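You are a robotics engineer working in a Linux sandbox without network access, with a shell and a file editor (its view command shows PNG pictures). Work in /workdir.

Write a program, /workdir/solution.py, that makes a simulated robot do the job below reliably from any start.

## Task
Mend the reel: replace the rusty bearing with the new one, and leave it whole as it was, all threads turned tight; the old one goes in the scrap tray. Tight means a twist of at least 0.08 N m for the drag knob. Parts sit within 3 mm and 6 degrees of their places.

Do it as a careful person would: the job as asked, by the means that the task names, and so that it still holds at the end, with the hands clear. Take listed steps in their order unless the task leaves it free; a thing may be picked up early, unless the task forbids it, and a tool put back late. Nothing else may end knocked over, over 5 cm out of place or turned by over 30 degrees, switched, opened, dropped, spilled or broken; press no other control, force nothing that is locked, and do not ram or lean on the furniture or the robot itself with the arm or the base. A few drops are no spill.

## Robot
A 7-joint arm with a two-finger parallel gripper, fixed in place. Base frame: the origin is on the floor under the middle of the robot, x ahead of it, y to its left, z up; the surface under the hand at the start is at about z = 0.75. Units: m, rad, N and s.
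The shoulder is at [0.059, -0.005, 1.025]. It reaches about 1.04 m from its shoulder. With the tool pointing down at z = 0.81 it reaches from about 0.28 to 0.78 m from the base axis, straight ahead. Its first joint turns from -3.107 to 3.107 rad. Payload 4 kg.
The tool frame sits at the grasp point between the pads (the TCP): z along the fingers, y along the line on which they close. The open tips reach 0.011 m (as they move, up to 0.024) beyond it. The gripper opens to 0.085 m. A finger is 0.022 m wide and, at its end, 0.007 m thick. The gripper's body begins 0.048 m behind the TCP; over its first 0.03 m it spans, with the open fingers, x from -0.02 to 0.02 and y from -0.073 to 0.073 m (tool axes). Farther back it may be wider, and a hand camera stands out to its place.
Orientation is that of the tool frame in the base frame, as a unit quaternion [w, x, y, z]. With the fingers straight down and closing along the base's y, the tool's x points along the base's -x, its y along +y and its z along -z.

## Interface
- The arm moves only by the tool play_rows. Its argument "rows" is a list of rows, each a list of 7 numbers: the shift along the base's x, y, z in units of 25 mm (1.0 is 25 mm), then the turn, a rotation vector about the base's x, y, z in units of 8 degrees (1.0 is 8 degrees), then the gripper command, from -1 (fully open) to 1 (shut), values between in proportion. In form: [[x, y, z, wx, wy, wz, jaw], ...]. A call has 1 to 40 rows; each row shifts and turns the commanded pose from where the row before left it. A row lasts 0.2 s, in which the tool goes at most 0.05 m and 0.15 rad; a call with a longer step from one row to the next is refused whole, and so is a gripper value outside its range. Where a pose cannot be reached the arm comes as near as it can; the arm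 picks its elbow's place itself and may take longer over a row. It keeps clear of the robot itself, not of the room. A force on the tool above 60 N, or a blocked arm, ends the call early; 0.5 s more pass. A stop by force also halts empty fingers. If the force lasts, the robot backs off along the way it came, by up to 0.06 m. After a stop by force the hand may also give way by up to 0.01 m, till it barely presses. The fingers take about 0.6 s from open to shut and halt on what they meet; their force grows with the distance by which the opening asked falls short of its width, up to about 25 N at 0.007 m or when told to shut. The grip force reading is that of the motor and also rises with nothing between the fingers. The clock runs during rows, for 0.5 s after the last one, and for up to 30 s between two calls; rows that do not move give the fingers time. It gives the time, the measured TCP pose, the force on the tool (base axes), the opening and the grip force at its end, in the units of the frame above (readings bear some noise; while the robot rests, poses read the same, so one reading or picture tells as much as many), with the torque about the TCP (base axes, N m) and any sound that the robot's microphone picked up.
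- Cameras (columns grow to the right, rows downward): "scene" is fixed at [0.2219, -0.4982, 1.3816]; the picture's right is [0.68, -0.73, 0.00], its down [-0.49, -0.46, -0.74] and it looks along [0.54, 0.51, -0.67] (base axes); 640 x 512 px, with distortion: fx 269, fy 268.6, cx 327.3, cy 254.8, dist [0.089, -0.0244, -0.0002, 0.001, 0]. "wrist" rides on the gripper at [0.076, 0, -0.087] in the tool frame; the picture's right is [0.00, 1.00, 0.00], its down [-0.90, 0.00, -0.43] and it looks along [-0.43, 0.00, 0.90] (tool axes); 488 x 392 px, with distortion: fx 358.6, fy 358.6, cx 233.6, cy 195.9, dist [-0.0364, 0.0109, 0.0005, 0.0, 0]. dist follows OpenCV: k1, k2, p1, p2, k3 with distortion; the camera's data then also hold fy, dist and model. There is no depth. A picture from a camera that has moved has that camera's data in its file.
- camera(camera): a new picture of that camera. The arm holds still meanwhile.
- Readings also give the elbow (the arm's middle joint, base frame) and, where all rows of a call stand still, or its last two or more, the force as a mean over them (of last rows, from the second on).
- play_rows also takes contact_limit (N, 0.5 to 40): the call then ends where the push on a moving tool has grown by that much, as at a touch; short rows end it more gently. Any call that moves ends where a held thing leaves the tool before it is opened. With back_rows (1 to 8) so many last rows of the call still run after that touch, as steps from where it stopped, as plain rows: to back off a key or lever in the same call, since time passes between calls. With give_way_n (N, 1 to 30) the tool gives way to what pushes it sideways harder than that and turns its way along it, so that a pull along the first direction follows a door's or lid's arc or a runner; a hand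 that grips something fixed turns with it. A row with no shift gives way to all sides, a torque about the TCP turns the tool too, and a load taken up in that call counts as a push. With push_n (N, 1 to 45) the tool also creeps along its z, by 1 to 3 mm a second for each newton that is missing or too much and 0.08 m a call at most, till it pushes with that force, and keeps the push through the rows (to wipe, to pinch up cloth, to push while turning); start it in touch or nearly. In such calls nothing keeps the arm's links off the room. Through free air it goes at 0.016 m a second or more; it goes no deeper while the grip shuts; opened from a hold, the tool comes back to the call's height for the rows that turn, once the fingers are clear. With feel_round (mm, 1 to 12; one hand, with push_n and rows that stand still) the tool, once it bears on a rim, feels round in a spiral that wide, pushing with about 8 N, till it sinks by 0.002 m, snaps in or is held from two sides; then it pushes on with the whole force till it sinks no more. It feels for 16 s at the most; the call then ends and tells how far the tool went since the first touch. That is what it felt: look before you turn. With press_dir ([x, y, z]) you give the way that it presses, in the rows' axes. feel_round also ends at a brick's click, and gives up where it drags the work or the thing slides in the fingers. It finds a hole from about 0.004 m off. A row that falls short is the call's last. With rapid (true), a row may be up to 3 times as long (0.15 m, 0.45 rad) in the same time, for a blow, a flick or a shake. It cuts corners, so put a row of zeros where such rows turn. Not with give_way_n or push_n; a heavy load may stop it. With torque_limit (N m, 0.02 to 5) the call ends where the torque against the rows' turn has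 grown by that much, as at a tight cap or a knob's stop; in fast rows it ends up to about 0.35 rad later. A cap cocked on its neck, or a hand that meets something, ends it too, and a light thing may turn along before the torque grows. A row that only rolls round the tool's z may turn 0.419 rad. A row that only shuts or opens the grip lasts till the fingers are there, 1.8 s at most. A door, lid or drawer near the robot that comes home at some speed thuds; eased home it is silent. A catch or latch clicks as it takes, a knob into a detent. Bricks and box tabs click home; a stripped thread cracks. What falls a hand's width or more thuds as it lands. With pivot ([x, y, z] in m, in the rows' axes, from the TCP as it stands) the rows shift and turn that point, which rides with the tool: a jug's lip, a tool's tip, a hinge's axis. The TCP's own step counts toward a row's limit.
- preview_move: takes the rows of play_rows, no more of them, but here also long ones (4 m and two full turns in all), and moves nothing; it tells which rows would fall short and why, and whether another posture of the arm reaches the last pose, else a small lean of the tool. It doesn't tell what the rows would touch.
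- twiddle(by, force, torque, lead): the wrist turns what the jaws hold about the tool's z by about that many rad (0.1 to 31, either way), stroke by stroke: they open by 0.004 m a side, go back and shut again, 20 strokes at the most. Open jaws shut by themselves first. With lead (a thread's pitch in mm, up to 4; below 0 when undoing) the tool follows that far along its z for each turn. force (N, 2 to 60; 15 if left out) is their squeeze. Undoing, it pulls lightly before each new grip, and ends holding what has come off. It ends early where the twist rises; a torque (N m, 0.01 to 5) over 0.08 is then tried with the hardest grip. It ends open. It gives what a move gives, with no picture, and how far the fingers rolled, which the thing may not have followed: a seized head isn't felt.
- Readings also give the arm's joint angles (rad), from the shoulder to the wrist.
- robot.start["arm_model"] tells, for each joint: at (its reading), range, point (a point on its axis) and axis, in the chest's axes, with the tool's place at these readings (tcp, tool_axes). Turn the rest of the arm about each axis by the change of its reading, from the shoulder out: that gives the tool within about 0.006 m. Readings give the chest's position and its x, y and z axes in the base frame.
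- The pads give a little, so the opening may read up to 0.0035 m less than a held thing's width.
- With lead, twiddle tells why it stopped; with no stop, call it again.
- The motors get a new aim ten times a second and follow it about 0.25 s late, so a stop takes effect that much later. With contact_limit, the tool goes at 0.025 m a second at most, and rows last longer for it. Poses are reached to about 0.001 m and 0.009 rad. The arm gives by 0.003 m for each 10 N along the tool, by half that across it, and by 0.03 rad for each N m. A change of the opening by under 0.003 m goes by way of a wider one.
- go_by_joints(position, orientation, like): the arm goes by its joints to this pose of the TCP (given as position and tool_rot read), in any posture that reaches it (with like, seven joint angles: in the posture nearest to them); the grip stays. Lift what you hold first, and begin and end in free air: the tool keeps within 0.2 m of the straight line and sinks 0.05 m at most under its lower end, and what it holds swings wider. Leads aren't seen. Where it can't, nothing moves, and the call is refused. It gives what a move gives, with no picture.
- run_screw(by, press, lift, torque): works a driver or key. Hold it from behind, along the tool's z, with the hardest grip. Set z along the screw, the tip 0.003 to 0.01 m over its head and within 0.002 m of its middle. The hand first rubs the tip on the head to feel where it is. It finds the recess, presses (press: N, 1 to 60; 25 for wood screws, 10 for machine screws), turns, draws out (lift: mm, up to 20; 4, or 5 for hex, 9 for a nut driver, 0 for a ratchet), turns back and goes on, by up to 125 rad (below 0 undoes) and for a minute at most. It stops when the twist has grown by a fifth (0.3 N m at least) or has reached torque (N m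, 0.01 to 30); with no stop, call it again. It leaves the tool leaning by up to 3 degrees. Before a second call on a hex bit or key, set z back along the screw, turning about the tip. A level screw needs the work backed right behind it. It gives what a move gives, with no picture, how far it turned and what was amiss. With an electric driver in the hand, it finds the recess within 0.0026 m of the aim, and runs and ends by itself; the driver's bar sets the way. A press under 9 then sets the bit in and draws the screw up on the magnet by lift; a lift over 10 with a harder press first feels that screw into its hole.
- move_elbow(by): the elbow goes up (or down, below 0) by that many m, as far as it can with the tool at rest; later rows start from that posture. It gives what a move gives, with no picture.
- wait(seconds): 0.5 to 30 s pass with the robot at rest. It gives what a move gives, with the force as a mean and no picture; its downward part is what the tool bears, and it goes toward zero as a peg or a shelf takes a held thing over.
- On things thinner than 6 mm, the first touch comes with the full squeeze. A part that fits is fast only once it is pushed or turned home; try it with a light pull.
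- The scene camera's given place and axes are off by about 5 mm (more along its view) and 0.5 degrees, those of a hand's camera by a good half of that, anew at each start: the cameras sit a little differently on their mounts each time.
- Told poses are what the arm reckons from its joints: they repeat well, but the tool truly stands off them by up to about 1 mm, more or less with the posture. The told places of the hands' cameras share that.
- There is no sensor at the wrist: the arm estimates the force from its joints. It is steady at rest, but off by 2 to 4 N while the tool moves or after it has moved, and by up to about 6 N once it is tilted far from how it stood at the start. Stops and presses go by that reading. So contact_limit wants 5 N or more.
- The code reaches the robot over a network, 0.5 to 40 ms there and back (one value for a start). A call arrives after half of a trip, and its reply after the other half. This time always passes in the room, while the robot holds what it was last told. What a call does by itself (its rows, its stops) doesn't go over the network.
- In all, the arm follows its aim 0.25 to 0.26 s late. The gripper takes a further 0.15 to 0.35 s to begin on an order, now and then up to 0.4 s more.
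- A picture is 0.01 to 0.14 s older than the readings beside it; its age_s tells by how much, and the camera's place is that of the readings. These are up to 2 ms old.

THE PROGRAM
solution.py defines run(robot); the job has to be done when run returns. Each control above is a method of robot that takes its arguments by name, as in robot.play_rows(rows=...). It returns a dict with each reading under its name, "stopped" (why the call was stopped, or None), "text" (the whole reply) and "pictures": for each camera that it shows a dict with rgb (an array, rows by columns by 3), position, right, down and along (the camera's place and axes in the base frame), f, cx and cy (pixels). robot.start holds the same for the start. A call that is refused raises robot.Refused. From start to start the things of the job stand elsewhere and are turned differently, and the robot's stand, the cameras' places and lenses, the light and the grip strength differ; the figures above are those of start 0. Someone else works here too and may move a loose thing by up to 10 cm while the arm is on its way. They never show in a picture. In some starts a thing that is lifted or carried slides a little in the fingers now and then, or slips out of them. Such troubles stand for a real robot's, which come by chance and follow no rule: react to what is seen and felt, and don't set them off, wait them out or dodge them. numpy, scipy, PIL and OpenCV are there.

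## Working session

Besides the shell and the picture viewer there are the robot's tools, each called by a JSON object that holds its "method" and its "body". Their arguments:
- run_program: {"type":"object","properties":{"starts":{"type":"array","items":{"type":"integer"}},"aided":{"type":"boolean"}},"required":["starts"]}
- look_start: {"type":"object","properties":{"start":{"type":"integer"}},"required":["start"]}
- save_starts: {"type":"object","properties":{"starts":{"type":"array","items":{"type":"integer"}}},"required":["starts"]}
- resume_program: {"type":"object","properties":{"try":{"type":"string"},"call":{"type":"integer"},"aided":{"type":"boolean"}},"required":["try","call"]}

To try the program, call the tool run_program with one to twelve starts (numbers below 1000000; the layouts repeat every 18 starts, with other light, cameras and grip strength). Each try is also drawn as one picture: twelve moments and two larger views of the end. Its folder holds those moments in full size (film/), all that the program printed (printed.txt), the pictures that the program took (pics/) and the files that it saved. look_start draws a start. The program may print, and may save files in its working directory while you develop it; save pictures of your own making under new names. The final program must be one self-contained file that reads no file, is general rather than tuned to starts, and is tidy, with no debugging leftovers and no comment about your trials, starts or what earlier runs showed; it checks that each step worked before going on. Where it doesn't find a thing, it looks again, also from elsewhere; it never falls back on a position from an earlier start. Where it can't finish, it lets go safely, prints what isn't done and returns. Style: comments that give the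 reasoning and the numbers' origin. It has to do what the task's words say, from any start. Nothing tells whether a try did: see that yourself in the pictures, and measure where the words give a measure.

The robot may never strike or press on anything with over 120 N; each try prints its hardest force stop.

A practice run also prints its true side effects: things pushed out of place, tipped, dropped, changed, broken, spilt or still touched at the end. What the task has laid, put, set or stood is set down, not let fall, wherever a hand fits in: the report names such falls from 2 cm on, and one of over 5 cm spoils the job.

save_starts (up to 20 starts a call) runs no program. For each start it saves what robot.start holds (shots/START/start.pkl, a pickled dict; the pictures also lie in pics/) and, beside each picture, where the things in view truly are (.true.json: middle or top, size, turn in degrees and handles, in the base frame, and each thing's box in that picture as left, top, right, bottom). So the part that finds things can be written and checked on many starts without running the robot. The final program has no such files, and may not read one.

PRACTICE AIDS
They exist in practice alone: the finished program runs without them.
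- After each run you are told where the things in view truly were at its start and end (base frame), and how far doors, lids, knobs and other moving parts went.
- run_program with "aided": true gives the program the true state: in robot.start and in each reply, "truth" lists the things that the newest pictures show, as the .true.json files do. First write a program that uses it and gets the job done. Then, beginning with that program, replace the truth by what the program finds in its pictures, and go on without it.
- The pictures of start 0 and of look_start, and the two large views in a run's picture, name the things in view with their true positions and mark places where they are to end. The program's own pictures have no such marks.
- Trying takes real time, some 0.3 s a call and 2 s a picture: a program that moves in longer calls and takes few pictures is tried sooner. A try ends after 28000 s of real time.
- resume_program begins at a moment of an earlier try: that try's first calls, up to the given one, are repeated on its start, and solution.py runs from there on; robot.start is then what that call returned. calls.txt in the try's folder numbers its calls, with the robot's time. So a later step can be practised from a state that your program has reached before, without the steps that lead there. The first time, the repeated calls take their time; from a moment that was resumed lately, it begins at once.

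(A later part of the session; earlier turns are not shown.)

```bash
cd /workdir && ls -la . src dev && cat dev/build.sh && cat src/a_things.py
```

```text
.:
total 44
drwxr-xr-x  8 agent agent 4096 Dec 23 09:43 .
drwxr-xr-x 22 root  root  4096 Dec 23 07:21 ..
drwxr-xr-x  2 agent agent 4096 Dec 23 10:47 dev
drwxr-xr-x  2 agent agent 4096 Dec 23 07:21 pics
drwxr-xr-x 23 agent agent 4096 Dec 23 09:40 runs
drwxr-xr-x 20 agent agent 4096 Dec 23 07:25 shots
-rw-r--r--  1 agent agent 8130 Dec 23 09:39 solution.py
drwxr-xr-x  2 agent agent 4096 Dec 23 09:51 src
drwxr-xr-x  3 agent agent 4096 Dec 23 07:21 start0

dev:
total 5420
drwxr-xr-x 2 agent agent    4096 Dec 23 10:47 .
drwxr-xr-x 8 agent agent    4096 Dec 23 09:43 ..
-rw-r--r-- 1 agent agent    8279 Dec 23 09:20 aided.py
-rw-r--r-- 1 agent agent      45 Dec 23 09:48 build.sh
-rw-r--r-- 1 agent agent    2366 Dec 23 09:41 cols.py
-rw-r--r-- 1 agent agent    4855 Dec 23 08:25 common.py
-rw-r--r-- 1 agent agent    4267 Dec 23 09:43 core.py
-rw-r--r-- 1 agent agent     283 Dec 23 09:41 data.py
-rw-r--r-- 1 agent agent    2300 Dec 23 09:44 dims.pkl
-rw-r--r-- 1 agent agent    4375 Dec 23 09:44 dims.py
-rw-r--r-- 1 agent agent    1065 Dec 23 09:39 look.py
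-rw-r--r-- 1 agent agent  580907 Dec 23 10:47 m1.png
-rw-r--r-- 1 agent agent 1850036 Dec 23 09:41 m2.png
-rw-r--r-- 1 agent agent 2984646 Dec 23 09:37 m3.png
-rw-r--r-- 1 agent agent   34730 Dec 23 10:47 main.py
-rw-r--r-- 1 agent agent     755 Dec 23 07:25 mont.py
-rw-r--r-- 1 agent agent    2885 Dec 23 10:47 mounts.pkl
-rw-r--r-- 1 agent agent    1489 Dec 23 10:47 t1.py
-rw-r--r-- 1 agent agent    2296 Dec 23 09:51 t2.py
-rw-r--r-- 1 agent agent    1881 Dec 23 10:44 t3.py
-rw-r--r-- 1 agent agent     983 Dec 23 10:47 t4.py
-rw-r--r-- 1 agent agent    2266 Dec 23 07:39 vis.py

src:
total 52
drwxr-xr-x 2 agent agent  4096 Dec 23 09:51 .
drwxr-xr-x 8 agent agent  4096 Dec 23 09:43 ..
-rw-r--r-- 1 agent agent  6103 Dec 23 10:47 a_things.py
-rw-r--r-- 1 agent agent  9349 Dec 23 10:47 b_vision.py
-rw-r--r-- 1 agent agent  6026 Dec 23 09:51 c_hand.py
-rw-r--r-- 1 agent agent 13252 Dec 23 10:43 d_bench.py
cat /workdir/src/*.py > /workdir/dev/main.py
"""Mend the reel: swap its rusty bearing for the new one and put it together again.

The drag knob and the spool are taken off and stood on the mat, the old bearing is
set down in the tray, and the new bearing, the spool and the knob go on the shaft.
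Things are found by fitting their outlines to colour edges in the hand camera's
pictures. Each is looked at afresh just before it is gripped and again in the hand,
because it may have been moved or may have slid.

Lengths are in m and angles in degrees unless a comment says otherwise.
"""
from collections import namedtuple
from dataclasses import dataclass

import cv2
import numpy as np
from scipy.ndimage import maximum_filter
from scipy.spatial.distance import cdist
from scipy.spatial.transform import Rotation


class Failed(Exception):
    """The job cannot go on."""


class Slipped(Exception):
    """The part is not, or no longer, properly in the hand."""


# ---------------------------------------------------------------- geometry

def turn(axis, degrees):
    return Rotation.from_euler(axis, degrees, degrees=True).as_matrix()


def nearest(angle, to, period):
    """The angle, give or take whole periods, that lies nearest to another."""
    return angle + period * round((to - angle) / period)


class Pose:
    """A frame: origin p and axes R. Calling it maps its points into the outer frame."""

    def __init__(self, p, R=np.eye(3)):
        self.p, self.R = np.array(p, float), R

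    def __call__(self, points):
        return points @ self.R.T + self.p

    def __matmul__(self, inner):
        return Pose(self(inner.p), self.R @ inner.R)

    def inverse(self):
        return Pose(-self.p @ self.R, self.R.T)

    def nudged(self, by):
        """Shifted by by[:3] and turned by the rotation vector by[3:] (rad), in its own axes."""
        return self @ Pose(by[:3], Rotation.from_rotvec(by[3:]).as_matrix())

    @property
    def yaw(self):
        return np.degrees(np.arctan2(self.R[1, 0], self.R[0, 0]))

    @property
    def tilt(self):
        return np.degrees(np.arccos(np.clip(self.R[2, 2], -1, 1)))


def lathe(*profile, sides=60):
    """Points on circles about z, one circle for each (radius, height) in mm."""
    t = np.arange(sides) * 2 * np.pi / sides
    return np.vstack([np.c_[r * np.cos(t), r * np.sin(t), np.full(sides, z)]
                      for r, z in profile]) / 1000


def block(xs, ys, *profile):
    """Points of a box whose corners, centred at xs and ys, are rounded by the profile (mm)."""
    return np.vstack([lathe(*profile, sides=16) + [x / 1000, y / 1000, 0] for x in xs for y in ys])


def posts(*rows):
    """Upright cylinders (x, y, radius, top), given in mm."""
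    return np.array(rows) / 1000


# ---------------------------------------------------------------- the things

# The table's height is the task's; all other sizes are measured on the things themselves.
TABLE = 0.750
MAT = TABLE + 0.010
MAT_HALF = np.array([0.180, 0.110])
TRAY_FLOOR = 0.004      # above the tray's foot
REEL_BASE = 0.012       # top of the reel's green base, above its foot
PEG = 0.008             # how high the peg holds the new bearing over the mat
SHAFT_TIP = 0.164       # above the reel's foot
PITCH = 0.001           # of the knob's thread

# A convex cloud of points, and the colour that lies just inside or just outside its silhouette.
Outline = namedtuple("Outline", "points colour inside")


@dataclass(frozen=True, eq=False)
class Thing:
    """Something to be found. Its frame stands on its underside, with z along its axis."""
    name: str
    outlines: tuple     # the first is the one it is searched by
    bulk: np.ndarray    # posts that enclose it, for keeping the hand clear
    period: int         # it looks the same again after this turn; 0 if it is round


@dataclass(frozen=True, eq=False)
class Part(Thing):
    """Something that goes on the shaft."""
    seat: float         # its underside above the reel's foot, when it is in place
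    grip: float         # the TCP above its underside, when it is held
    width: float        # the opening that holds it
    clear: float        # the opening with which the fingers pass it


# The reel's origin is under the shaft, and its x points to the stub of rod.
REEL = Thing(
    "reel", (Outline(block((-44, 75), (-70, 70), (0, 0), (0, 11.6)), "green", True),),
    posts((0, 0, 4, 164), (0, 0, 30, 109), (0, 36, 9, 140), (0, -36, 9, 140),   # shaft, rotor
          (55, 0, 14, 112), (-35, 63, 16, 65), (-12, 42, 14, 60),               # rod, crank
          *[(x, y, 23, 12) for x in (-26, 15, 57) for y in (-52, -17, 17, 52)]), 360)
TRAY = Thing(
    "tray", (Outline(block((-30.2, 30.2), (-23.1, 23.1), (8, 0), (8.7, 16)), "red", True),),
    posts(*[(x, y, 4, 16) for x in range(-36, 37, 8) for y in (-29, 29)],
          *[(x, y, 4, 16) for x in (-37, 37) for y in range(-24, 25, 8)]), 180)

# The knob's x runs along its wing. The finger tips reach 24.5 mm past the TCP, so they
# hold the upper 11 mm of the wing and stay 2 mm over the cone.
KNOB = Part(
    "drag knob",
    (Outline(block((-14.2, 14.2), (-2.3, 2.3), (2.8, 13), (2.8, 23.2), (2, 25.2), (0, 26)),
             "red", True),),
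    posts((0, 0, 18, 26)), 180, seat=0.154, grip=0.0395, width=0.010, clear=0.048)
CONE = Outline(lathe((18, 0), (15, 11)), "gold", False)     # shows against the spool
# The spool is held by its flange, 18 mm up the pads.
SPOOL = Part(
    "spool",
    (Outline(lathe((28, 45), (28, 47.5)), "gold", True), Outline(lathe((4.15, 48)), "gold", False)),
    posts((0, 0, 29, 48)), 0, seat=0.106, grip=0.046, width=0.053, clear=0.075)
# A bearing is held as deep as the rotor under it allows: the tips end 4 mm below it.
BEARING = dict(bulk=posts((0, 0, 11, 7)), period=0, seat=0.116, grip=0.0205, width=0.021, clear=0.040)
NEW = Part("new bearing", (Outline(lathe((9.15, 7)), "seal", True),
                           Outline(lathe((6, 7)), "seal", False)), **BEARING)
OLD = Part("old bearing", (Outline(lathe((11, 0), (11, 7)), "rust", True),
                           Outline(lathe((3.9, 7)), "rust", False)), **BEARING)
```

```bash
cd /workdir && cat src/b_vision.py
```

```text
# ---------------------------------------------------------------- seeing

# Hue, half the width of the hue window, and least saturation. Hue hardly changes with
# the light, while brightness does. The table's wood, at a hue of 24 to 27, is in none.
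COLOURS = {"red": (0, 9, 0.45), "rust": (13, 7, 0.45), "gold": (41, 11, 0.5),
           "green": (148, 25, 0.25), "blue": (219, 18, 0.25)}
# How far the hand camera may sit off its told place (m, then rad, in its own axes).
MOUNT_DOUBT = np.array([0.002, 0.002, 0.004, 0.004, 0.004, 0.004])
# How far a fit may shift and turn a thing (m, then rad, in the thing's own axes).
LEVEL = np.array([0.01, 0.01, 0, 0, 0, 0.2])
ANY_HEIGHT = LEVEL + [0, 0, 0.01, 0, 0, 0]
IN_HAND = np.array([0.0007, 0.0003, 0.005, 0, 0, 0])    # things slide along the fingers
SWELL = 0.6             # pixels

Fit = namedtuple("Fit", "pose support mount")


def ramp(value, low, high):
    return np.clip((value - low) / (high - low), 0, 1)


def sample(image, uv):
    uv = uv.astype(np.float32)
    return cv2.remap(image, uv[..., 0], uv[..., 1], cv2.INTER_LINEAR)


class View:
    """A picture with its camera; for the hand camera, also where the fingers were."""

    def __init__(self, picture, mount=None, hand=None, opening=0.0):
        axes = np.array([picture["right"], picture["down"], picture["along"]]).T
        self.camera = Pose(picture["position"], axes).nudged(np.zeros(6) if mount is None else mount)
        self.doubt = MOUNT_DOUBT * (mount is None)
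        self.focal = np.array([picture["f"], picture.get("fy", picture["f"])])
        self.middle = np.array([picture["cx"], picture["cy"]])
        self.dist = picture.get("dist", np.zeros(5))
        self.hand, self.opening = hand, opening
        self.rgb = cv2.GaussianBlur(picture["rgb"].astype(np.float32) / 255, (0, 0), 0.6)
        self.size = np.array(self.rgb.shape[1::-1])
        hue, sat, val = cv2.split(cv2.cvtColor(self.rgb, cv2.COLOR_RGB2HSV))
        self.colour = {name: ramp(abs((hue - mid + 180) % 360 - 180), half + 2, half - 2)
                       * ramp(sat, least - 0.08, least + 0.08) * ramp(val, 0.03, 0.07)
                       for name, (mid, half, least) in COLOURS.items()}
        # The bearing's seal has the mat's hue, but is either purer or much stronger.
        blue = self.colour["blue"]
        mat = blue >= min(0.5, blue.max())
        stronger, brighter = (v / (float(np.median(v[mat])) + 1e-3) for v in (sat * val, val))
        self.colour["seal"] = blue * np.maximum(ramp(sat, 0.55, 0.7), ramp(stronger, 1.4, 1.9))
        # Paper is as grey as the floor, but brighter.
        self.colour["pale"] = ramp(sat, 0.35, 0.25) * ramp(brighter, 1.1, 1.4)

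    def project(self, points, camera=None):
        q = (camera or self.camera).inverse()(points)
        x, y = (q[:, :2] / np.maximum(q[:, 2:], 1e-3)).T
        k1, k2, p1, p2, k3 = self.dist
        r2 = np.minimum(x * x + y * y, 2.5)     # past the corners the polynomial would fold back
        gain = 1 + r2 * (k1 + r2 * (k2 + r2 * k3))
        return np.c_[x * gain + 2 * p1 * x * y + p2 * (r2 + 2 * x * x),
                     y * gain + 2 * p2 * x * y + p1 * (r2 + 2 * y * y)] * self.focal + self.middle

    def shows(self, points):
        """Which points lie in the picture and not behind a finger."""
        uv = self.project(points)
        shown = (uv > 2).all(1) & (uv < self.size - 3).all(1)
        if self.hand:
            eye, q = self.hand.inverse()(self.camera.p), self.hand.inverse()(points)
            for x in (-0.012, 0, 0.012):    # where each ray crosses the fingers' 22 mm width
                share = np.clip((x - eye[0]) / np.maximum(q[:, 0] - eye[0], 1e-6), 0, 1)
                cross = eye + share[:, None] * (q - eye)
                shown &= ~((abs(cross[:, 0]) < 0.0125) & (cross[:, 2] > -finger_reach(self.opening))
                           & (abs(cross[:, 1]) > self.opening / 2 - 0.001))
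        return shown

    def plan(self, colour, centre, span, cell, z):
        """A colour as seen from straight above in the plane at z, and the cells' places."""
        steps = np.arange(-span, span, cell)
        xy = np.stack(np.meshgrid(centre[0] + steps, centre[1] + steps), axis=-1)
        points = np.c_[xy.reshape(-1, 2), np.full(len(steps) ** 2, z)]
        seen = sample(self.colour[colour], self.project(points).reshape(xy.shape))
        return seen * self.shows(points).reshape(seen.shape), xy


def edges(view, camera, outline, pose, reach):
    """Match an outline's silhouette to colour edges up to reach pixels across it.

    Gives the matched points (in the thing's frame), the silhouette's outward normals
    there, the edges' pixels, and how many of the points tried could have been seen.
    """
    uv = view.project(pose(outline.points), camera)
    a = cv2.convexHull(uv.astype(np.float32), returnPoints=False)[:, 0]
    b = np.roll(a, -1)
    length = np.linalg.norm(uv[b] - uv[a], axis=1) + 1e-9
    end = np.cumsum(length)
    count = int(np.clip(end[-1] / 3, 24, 120))
    along = (np.arange(count) + 0.5) * end[-1] / count
    k = np.searchsorted(end, along)
    share = ((end[k] - along) / length[k])[:, None]
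    points = outline.points[a[k]] * share + outline.points[b[k]] * (1 - share)
    normal = (uv[b] - uv[a])[k, ::-1] * [1, -1] / length[k, None]
    uv = view.project(pose(points), camera)

    # The colour class tells which edge is meant; the plain gradient places it.
    reach = min(reach, max(2, end[-1] // 18))       # stay off a small outline's far side
    across = np.arange(-reach - 3, reach + 3.1, 0.5)
    lines = uv[:, None] + normal[:, None] * across[:, None]
    rgb, member = sample(view.rgb, lines), sample(view.colour[outline.colour], lines)
    gradient = np.linalg.norm(rgb[:, 5:-3] - rgb[:, 3:-5], axis=2)
    drop = (member[:, :-8] - member[:, 8:]) * (1 if outline.inside else -1)
    across = across[4:-4]
    peak = np.argmax(gradient * np.maximum(drop, 0) * np.exp(-0.5 * (across / reach) ** 2), axis=1)
    weight = (abs(across - across[peak, None]) < 1.1) * gradient ** 2 + 1e-12
    target = uv + normal * (weight @ across / weight.sum(1))[:, None]
    shown = view.shows(pose(points))
    found = shown & (drop[np.arange(count), peak] > 0.5)
    return points[found], normal[found], target[found], max(shown.sum(), count / 2)


def fit(views, outlines, pose, spread):
    """Move a thing, and the camera if its mount is in doubt, till outlines and edges agree.

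    The support is the share of each outline that ends within 1.5 pixels of an edge.
    """
    # Blur and glare push an edge in or out all round, so each outline may swell a little too.
    scale = np.r_[spread, views[0].doubt, np.full(len(outlines), SWELL)]
    basis = np.diag(scale)[scale > 0]
    x = np.zeros(len(basis))        # the unknowns, in units of their spread

    def placed(x):
        change = x @ basis
        return pose.nudged(change[:6]), [view.camera.nudged(change[6:12]) for view in views]

    def misses(x):
        moved, cameras = placed(x)
        return [((view.project(moved(points), camera) - target) * normal).sum(1) + swell
                for view, camera, row in zip(views, cameras, matches)
                for (points, normal, target, _), swell in zip(row, (x @ basis)[12:])]

    for reach in (14, 8, 5, 3, 2):
        moved, cameras = placed(x)
        matches = [[edges(view, camera, outline, moved, reach) for outline in outlines]
                   for view, camera in zip(views, cameras)]
        miss = np.concatenate(misses(x))
        slope = np.array([np.concatenate(misses(x + step)) - miss
                          for step in 1e-3 * np.eye(len(x))]).T / 1e-3
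        step = np.zeros(len(x))
        for _ in range(8):
            # Cauchy weights shed false edges; some six neighbours err alike and count as one.
            weighted = slope.T / ((reach / 4) ** 2 + (miss + slope @ step) ** 2) / 6
            step = -np.linalg.solve(weighted @ slope + np.eye(len(x)), weighted @ miss + x)
        x = x + step
    tried = [match[3] for row in matches for match in row]
    support = [(abs(miss) < 1.5).sum() / count for miss, count in zip(misses(x), tried)]
    return Fit(placed(x)[0], np.reshape(support, (len(views), -1)).mean(0), (x @ basis)[6:12])


def candidates(view, thing, centre, span):
    """The likeliest upright poses: where the thing's colour fills its top and stops at its edge."""
    outline = thing.outlines[0]
    cell = np.ptp(outline.points[:, :2], axis=0).max() / 22
    seen, xy = view.plan(outline.colour, centre, span, cell, MAT + outline.points[:, 2].max())
    yaws = np.arange(0, max(thing.period, 1), 10)
    scores = []
    for yaw in yaws:
        corners = (outline.points @ turn("z", yaw).T)[:, :2] / cell + 22
        top = np.zeros((45, 45), np.float32)
        cv2.fillConvexPoly(top, cv2.convexHull(np.round(corners * 16).astype(np.int32)), 1, shift=4)
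        band = cv2.dilate(top, np.ones((7, 7))) - top
        scores.append(cv2.filter2D(seen, -1, top / top.sum() - band / band.sum()))
    scores = np.array(scores)
    peaks = np.argwhere((scores == maximum_filter(scores, (3, 9, 9), mode="wrap")) & (scores > 0.15))
    peaks = sorted(peaks, key=lambda peak: -scores[tuple(peak)])[:6]
    return [Pose([*xy[row, column], MAT], turn("z", yaws[k])) for k, row, column in peaks]
```

```bash
cd /workdir && cat src/c_hand.py
```

```text
# ---------------------------------------------------------------- the arm

# The hand frame is the tool frame turned over: z up the fingers, the camera toward -x.
OVER = np.diag([-1.0, 1.0, -1.0])
SHOULDER = np.array([0.059, -0.005, 1.025])
WIDE = 0.085
MARGIN = 0.014          # kept between the hand and all else while travelling


def finger_reach(opening):
    """How far the tips stand past the TCP; they swing forward as they close."""
    return np.interp(opening, (0.025, 0.055, WIDE), (0.0245, 0.0195, 0.011))


def hand_points(opening):
    """Points on the underside of the hand, in the hand frame."""
    half = opening / 2
    slabs = [(-0.011, 0.011, half, half + 0.011, -finger_reach(opening)),   # finger tips
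             (-0.012, 0.012, half, half + 0.020, 0.0),                      # finger links
             (-0.014, 0.014, half, half + 0.034, 0.02),
             (-0.020, 0.020, 0, 0.073, 0.04),                               # knuckles
             (-0.097, 0.057, 0, 0.035, 0.08)]                               # camera and palm
    return np.array([(x, side * y, z) for x0, x1, y0, y1, z in slabs for side in (-1, 1)
                     for x in np.linspace(x0, x1, int((x1 - x0) / 0.015) + 2)
                     for y in np.linspace(y0, y1, int((y1 - y0) / 0.015) + 2)])


def bearing_of(xy):
    """The direction from the shoulder to a place."""
    return np.degrees(np.arctan2(xy[1] - SHOULDER[1], xy[0] - SHOULDER[0]))


def ceiling(xy):
    """The highest TCP with the fingers down, 10 mm short of a straight arm.

    Of the arm's reach, 0.735 m lie between shoulder and wrist, and 0.31 m hang below that.
    """
    out = np.linalg.norm(xy - SHOULDER[:2], axis=-1)
    return SHOULDER[2] + np.sqrt(np.maximum(0.735 ** 2 - out ** 2, 0)) - 0.31 - 0.01


def middle_yaw(xy):
    """The yaw at which the last joint is in the middle of its range."""
    return bearing_of(xy) + 172


def yaws_at(xy, yaw, period):
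    """The yaws, whole periods off the given one, that leave the last joint 20 degrees to spare."""
    middle = middle_yaw(xy)
    return [y for y in nearest(yaw, middle, period) + period * np.arange(-12, 13) if abs(y - middle) <= 155]


class Arm:
    """Turns wanted poses into rows, and so has to keep track of the commanded pose."""

    def __init__(self, robot):
        self.robot = robot
        self.opening = WIDE
        self.adopt(robot.start)

    @property
    def hand(self):
        """The measured hand frame."""
        w, x, y, z = self.reading["tool_rot"]
        return Pose(self.reading["position"], Rotation.from_quat([x, y, z, w]).as_matrix() @ OVER)

    def adopt(self, reading):
        """After a stop, rows go on from where the tool is."""
        self.reading = reading
        self.aim = self.hand
        R = self.aim.R
        wound = middle_yaw(self.aim.p) + np.degrees(reading["joint angles"][6])
        self.yaw = nearest(np.degrees(np.arctan2(-R[0, 1], R[1, 1])), wound, 360)
        self.pitch = np.degrees(np.arctan2(-R[2, 0], R[2, 2]))

    def swing_to(self, xy, z, yaw):
        """Go by the joints into the plain elbow-up posture that all later rows rely on."""
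        x, y, k, w = Rotation.from_matrix(turn("z", yaw) @ OVER).as_quat().tolist()
        like = [-np.radians(bearing_of(xy)), 0.5, 0, 1.2, 0, 1.4, np.radians(yaw - middle_yaw(xy))]
        self.adopt(self.robot.go_by_joints(position=[float(v) for v in (*xy, z)],
                                           orientation=[w, x, y, k], like=[float(q) for q in like]))

    def go(self, *legs, **guards):
        """Play legs one after another, and tell whether all of them ran to their end.

        A leg is a dict of what changes (xy, z, yaw, pitch, opening), and may limit the
        step (m) or the swing (degrees) of its rows.
        """
        rows = []
        state = np.r_[self.aim.p, self.yaw, self.pitch]
        for leg in ({}, *legs):     # the first row takes out the lean left by a stop
            goal = np.r_[leg.get("xy", state[:2]), leg.get("z", state[2]),
                         leg.get("yaw", state[3]), leg.get("pitch", state[4])]
            self.opening = leg.get("opening", self.opening)
            change = goal - state
            rolls_only = not change[[0, 1, 2, 4]].any() and goal[4] == 0
            count = max(np.linalg.norm(change[:3]) / leg.get("step", 0.04),
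                        np.linalg.norm(change[3:]) / leg.get("swing", 22.5 if rolls_only else 8))
            for pose in np.linspace(state, goal, max(1, int(np.ceil(count - 1e-6))) + 1)[1:]:
                aim = Pose(pose[:3], turn("ZY", pose[3:]))
                twist = Rotation.from_matrix(aim.R @ self.aim.R.T).as_rotvec(degrees=True)
                row = np.r_[(aim.p - self.aim.p) / 0.025, twist / 8, 1 - 2 * self.opening / WIDE]
                rows.append(row.round(7).tolist())
                self.aim = aim
            state = goal
        self.yaw, self.pitch = state[3:]
        for first in range(0, len(rows), 40):
            self.reading = self.robot.play_rows(rows=rows[first:first + 40], **guards)
            if self.reading["stopped"] or any(word in self.reading["text"]
                                              for word in ("stopped", "out of reach")):
                self.adopt(self.reading)
                return False
        return True

    def trim(self):
        """In free air, learn how the commanded pose has drifted from its record.

        Poses scatter by half a millimetre from move to move, so only a third is believed.
        """
        off = self.aim.inverse() @ self.hand
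        self.aim = self.aim.nudged(np.r_[off.p, Rotation.from_matrix(off.R).as_rotvec()] / 3)

    def lower(self, z, force=6):
        """Go down to z, slower for the last 12 mm; tell whether nothing was touched."""
        near = min(self.aim.p[2], z + 0.012)
        return self.go(dict(z=near, step=0.005), dict(z=z, step=0.0025), contact_limit=force)

    def rest(self, seconds):
        self.reading = self.robot.wait(seconds=seconds)
```

```bash
cd /workdir && cat src/d_bench.py
```

```text
# ---------------------------------------------------------------- the bench

def lifted(outline, z):
    return outline._replace(points=outline.points + [0, 0, z])


def within(frame, xy, half):
    """Whether a place lies in the rectangle of these half sizes about a frame."""
    return bool((abs(frame.inverse()(np.r_[xy[:2], frame.p[2]])[:2]) < half).all())


class Bench:
    """What is known of where things are; looks for them and moves the hand among them."""

    def __init__(self, robot):
        self.robot = robot
        self.arm = Arm(robot)
        self.mount = None               # the hand camera's offset, once calibrated
        self.mat = None
        self.tall = np.zeros((0, 4))    # posts around whatever stands up beside the mat
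        self.at = {}                    # loose things, in the base frame
        self.on_shaft = {part: Pose([0, 0, part.seat]) for part in (OLD, SPOOL, KNOB)}
        self.held, self.in_hand = None, None

    def where(self, thing):
        return self.at[REEL] @ self.on_shaft[thing] if thing in self.on_shaft else self.at[thing]

    # ---- keeping clear

    def obstacles(self, without=None):
        found = [self.tall]
        for thing in {*self.at, *self.on_shaft} - {without}:
            pose, (x, y, radius, height) = self.where(thing), thing.bulk.T
            middle = pose(np.c_[x, y, height / 2])
            sin, cos = np.sin(np.radians(pose.tilt)), abs(pose.R[2, 2])
            found.append(np.c_[middle[:, :2], radius + sin * height / 4,
                               middle[:, 2] + cos * height / 2 + sin * radius])
        return np.vstack(found)

    def body(self, opening):
        """Points under the hand and under what it holds, in the hand frame."""
        if not self.held:
            return hand_points(opening)
        radius, height = self.held.bulk[0, 2:] * 1000
        part = lathe((radius, 0), (radius / 2, 0), (radius, height), sides=12)
        return np.vstack([hand_points(max(opening, self.held.width)), self.in_hand(part)])

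    @staticmethod
    def room(points, obstacles):
        """The least gap, sideways or upward, between points and posts."""
        sideways = cdist(points[:, :2], obstacles[:, :2]) - obstacles[:, 2]
        return np.maximum(sideways, points[:, 2:] - obstacles[:, 3]).min()

    @staticmethod
    def floor(body, obstacles, xy, yaw):
        """The lowest TCP height at which the body passes over the posts and the mat."""
        points = Pose([*xy, 0], turn("z", yaw))(body)
        over = cdist(points[:, :2], obstacles[:, :2]) - obstacles[:, 2] < MARGIN
        return (np.where(over, obstacles[:, 3], MAT) - points[:, 2:]).max() + MARGIN

    def travel(self, xy, yaw, z, opening=None):
        """Rise, pass over all that stands in the way, and sink toward z as far as is free.

        Far out the arm cannot rise over everything, so the hand may have to turn before
        or after it crosses, or over the reel.
        """
        arm = self.arm
        opening = arm.opening if opening is None else opening
        body, obstacles = self.body(max(opening, arm.opening)), self.obstacles()
        here, there, hub = np.r_[arm.aim.p[:2], arm.yaw], np.r_[xy, yaw], self.at[REEL].p[:2]
        plans = []
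        for via in ([], [(*here[:2], yaw)], [(*xy, here[2])], [(*hub, here[2]), (*hub, yaw)]):
            stops = np.array([here, *via, there])
            way = np.vstack([here] + [np.linspace(a, b, 2 + int(max(abs(b - a) / [0.025, 0.025, 7.5])))[1:]
                                      for a, b in zip(stops, stops[1:])])
            need = np.array([self.floor(body, obstacles, p[:2], p[2]) for p in way])
            level = max(z, need.max())
            height = np.linspace(max(level, arm.aim.p[2]), level, len(way))
            height = np.minimum(height, ceiling(way[:, :2]))
            plans.append((min((height - need).min(), 0), way, height, max(z, need[-1])))
        short, way, height, end = max(plans, key=lambda plan: plan[0])
        if short < -MARGIN:
            raise Failed("there is no free way to the next place")
        legs = [dict(xy=p[:2], yaw=p[2], z=h, pitch=0, opening=opening) for p, h in zip(way, height)]
        arrived = arm.go(dict(z=height[0]), *legs[1:], dict(z=min(end, height[-1])))
        self.check_held()
        if not arrived:
            raise Failed("the arm was stopped on its way")
        arm.trim()

    # ---- the part in the hand

    def check_held(self):
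        if self.held and self.arm.reading["opening"] < self.held.width - 0.006:
            raise Slipped

    def feel(self, view):
        """See where the part sits in the fingers now."""
        pose = view.hand @ self.in_hand
        fits = [fit([view], self.held.outlines, Pose(pose.p - view.hand.R[:, 2] * slide, pose.R), IN_HAND)
                for slide in (0, 0.005, 0.01)]
        best = max(fits, key=lambda result: round(result.support.mean(), 1))
        if best.support.mean() > 0.3:
            self.in_hand = view.hand.inverse() @ best.pose

    # ---- finding things

    def look(self):
        picture = self.robot.camera(camera="wrist")["pictures"]["wrist"]
        return View(picture, self.mount, self.arm.hand, self.arm.reading["opening"])

    def outlines(self, thing):
        """A thing's outlines; the reel's include what shows of the parts on it."""
        if thing is not REEL:
            return thing.outlines
        shown = [part for part in (SPOOL, NEW, OLD) if part in self.on_shaft][:1]
        extra = [lifted(part.outlines[0], part.seat) for part in shown]
        if KNOB in self.on_shaft:
            extra.append(lifted(CONE, self.on_shaft[KNOB].p[2]))
        return (*REEL.outlines, *extra)

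    def ground(self, thing, xy):
        """The height of what a thing at this place stands on."""
        if isinstance(thing, Part):
            if TRAY in self.at and within(self.at[TRAY], xy, (0.034, 0.026)):
                return self.at[TRAY].p[2] + TRAY_FLOOR
            if within(self.at[REEL] @ Pose([0.0155, 0, 0]), xy, (0.0595, 0.07)):
                return self.at[REEL].p[2] + REEL_BASE
        return MAT if self.mat is None or within(self.mat, xy, MAT_HALF) else TABLE

    def find(self, view, thing):
        """Look for a thing in a picture, first where it was; note its pose and tell if it is there."""
        outlines = self.outlines(thing)
        least = 0.3 if thing is REEL else 0.5       # the reel hides half of its own base
        fits = []
        if thing in self.at:
            fits = [fit([view], outlines, self.at[thing], ANY_HEIGHT)]
        if not fits or fits[0].support[0] < least + 0.15:
            depth = view.camera.p[2] - MAT
            centre = view.camera(np.array([0, 0, depth / view.camera.R[2, 2]]) * -1)
            starts = candidates(view, thing, centre, depth)
            if isinstance(thing, Part):
                starts.append(self.at[REEL] @ Pose([0, 0, thing.seat]))
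            fits += [fit([view], outlines, start, ANY_HEIGHT) for start in starts]
        fits = [result for result in fits if result.support[0] > least]
        if not fits:
            return False
        pose = max(fits, key=lambda result: result.support.sum()).pose
        # Size alone gives the height to a millimetre or two; what it stands on gives it better.
        levels = [self.ground(thing, pose.p)] + [MAT + PEG] * (thing is NEW)
        level = min(levels, key=lambda z: abs(z - pose.p[2]))
        if abs(level - pose.p[2]) < 0.005 or not isinstance(thing, Part):
            pose = fit([view], outlines, Pose([*pose.p[:2], level], pose.R), LEVEL).pose
        self.at[thing] = pose
        return True

    def overlook(self, xy):
        """TCP place, yaw and height from which the camera takes in all of the mat around xy."""
        away = bearing_of(xy)
        spot = xy - 0.1 * turn("z", away)[:2, 0]
        return spot, away + 30, min(1.1, ceiling(spot))

    def views(self):
        """Pictures of the bench from ever farther around the reel, taken as they are asked for."""
        centre = self.at[REEL].p[:2]
        self.travel(*self.overlook(centre))
        yield self.look()
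        for radius in (0.1, 0.24):
            for angle in range(0, 360, 60):
                xy = centre + radius * turn("z", bearing_of(centre) + angle)[:2, 0]
                yaw = min(yaws_at(xy, self.work_yaw(), 90), key=lambda y: abs(y - self.work_yaw()))
                top = min(1.05, ceiling(xy))
                if (top > max(0.92, self.floor(self.body(WIDE), self.obstacles(), xy, yaw))
                        and np.linalg.norm(xy) > 0.3):
                    self.travel(xy, yaw, top)
                    yield self.look()

    def search(self, thing):
        if not any(self.find(view, thing) for view in self.views()):
            raise Failed(f"the {thing.name} is nowhere to be seen")

    def approach(self, thing, plan, opening=None):
        """Go to where plan() says and look, until the thing is seen where the plan took it to be."""
        for _ in range(6):
            if thing not in self.at:
                self.search(thing)
            before = self.at[thing]
            self.travel(*plan(), opening)
            view = self.look()
            if not self.find(view, thing):
                self.search(thing)
                continue
            change = before.inverse() @ self.at[thing]
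            turned = thing.period and change.yaw - nearest(0, change.yaw, thing.period)
            if np.linalg.norm(change.p[:2]) < 0.006 and abs(turned) < 6:
                return view
        raise Failed(f"the {thing.name} cannot be located well enough")

    def work_yaw(self):
        """The fingers close across the rotor's arms; if it can, the camera takes the crank's side."""
        reel = self.at[REEL]
        return (yaws_at(reel.p, reel.yaw + 270, 360) or yaws_at(reel.p, reel.yaw + 90, 360))[0]

    # ---- getting to know the bench

    def find_reel(self):
        """Try what the fixed camera suggests, then sweep the table with the hand camera."""
        scene = View(self.robot.camera(camera="scene")["pictures"]["scene"])
        hints = [pose.p[:2] for pose in candidates(scene, REEL, (0.4, 0), 0.7)[:1]]
        hints += [SHOULDER[:2] + 0.58 * turn("z", angle)[:2, 0] for angle in (0, -30, -60, 30, 60)]
        for hint in hints:
            spot, yaw, z = self.overlook(hint)
            try:
                self.arm.swing_to(spot, z, yaw)
            except self.robot.Refused:
                continue
            view = self.look()
            if self.find(view, REEL):
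                return view
        raise Failed("the reel is nowhere to be seen")

    def calibrate(self):
        """Find the shaft and the hand camera's mount together, from four sides.

        The camera's error turns with the hand while the reel stays, which parts the two.
        """
        for _ in range(3):
            axis = self.at[REEL].p[:2]
            first = middle_yaw(axis) - 135
            self.travel(axis, first, MAT + 0.225)
            views = []
            for yaw in first + np.arange(0, 360, 90):
                self.arm.go(dict(yaw=yaw))
                views.append(self.look())
            result = fit(views, self.outlines(REEL), self.at[REEL], LEVEL)
            if result.support.min() > 0.4:
                self.at[REEL], self.mount = result.pose, result.mount
                for view in views:
                    view.camera, view.doubt = view.camera.nudged(self.mount), np.zeros(6)
                return views
            self.search(REEL)
        raise Failed("the reel does not look as it should")

    def chart(self, views):
        """Note where the mat lies, and the large pale things beside it: the leaflet stands there."""
        centre, cell = self.at[REEL].p, 0.004

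        def patches(colour, z):
            plans = [view.plan(colour, centre, 0.4, cell, z) for view in views]
            mask = (np.max([seen for seen, _ in plans], axis=0) > 0.5).astype(np.uint8)
            count, labels = cv2.connectedComponents(cv2.morphologyEx(mask, cv2.MORPH_OPEN, np.ones((3, 3))))
            return [plans[0][1][labels == k] for k in range(1, count)]

        cells = max(patches("blue", MAT), key=len, default=None)
        if cells is None:
            raise Failed("the mat cannot be seen")
        middle, (across, along), angle = cv2.minAreaRect(cells.astype(np.float32))
        self.mat = Pose([*middle, MAT], turn("z", angle + 90 * (along > across)))
        pale = [xy for patch in patches("pale", TABLE) if len(patch) * cell ** 2 > 0.004
                for xy in patch if not within(self.mat, xy, MAT_HALF + 0.005)]
        # Posts on a 12 mm grid, as high as the leaflet.
        self.tall = np.array([(*xy, 0.004, TABLE + 0.265) for xy in
                              np.unique(np.round(np.reshape(pale, (-1, 2)) / 0.012), axis=0) * 0.012]).reshape(-1, 4)

    def survey(self):
        overview = self.find_reel()
        views = [overview] + self.calibrate()
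        overview.camera, overview.doubt = overview.camera.nudged(self.mount), np.zeros(6)
        self.chart(views)
        for thing in (TRAY, NEW):
            if not any(self.find(view, thing) for view in views):
                self.search(thing)
```

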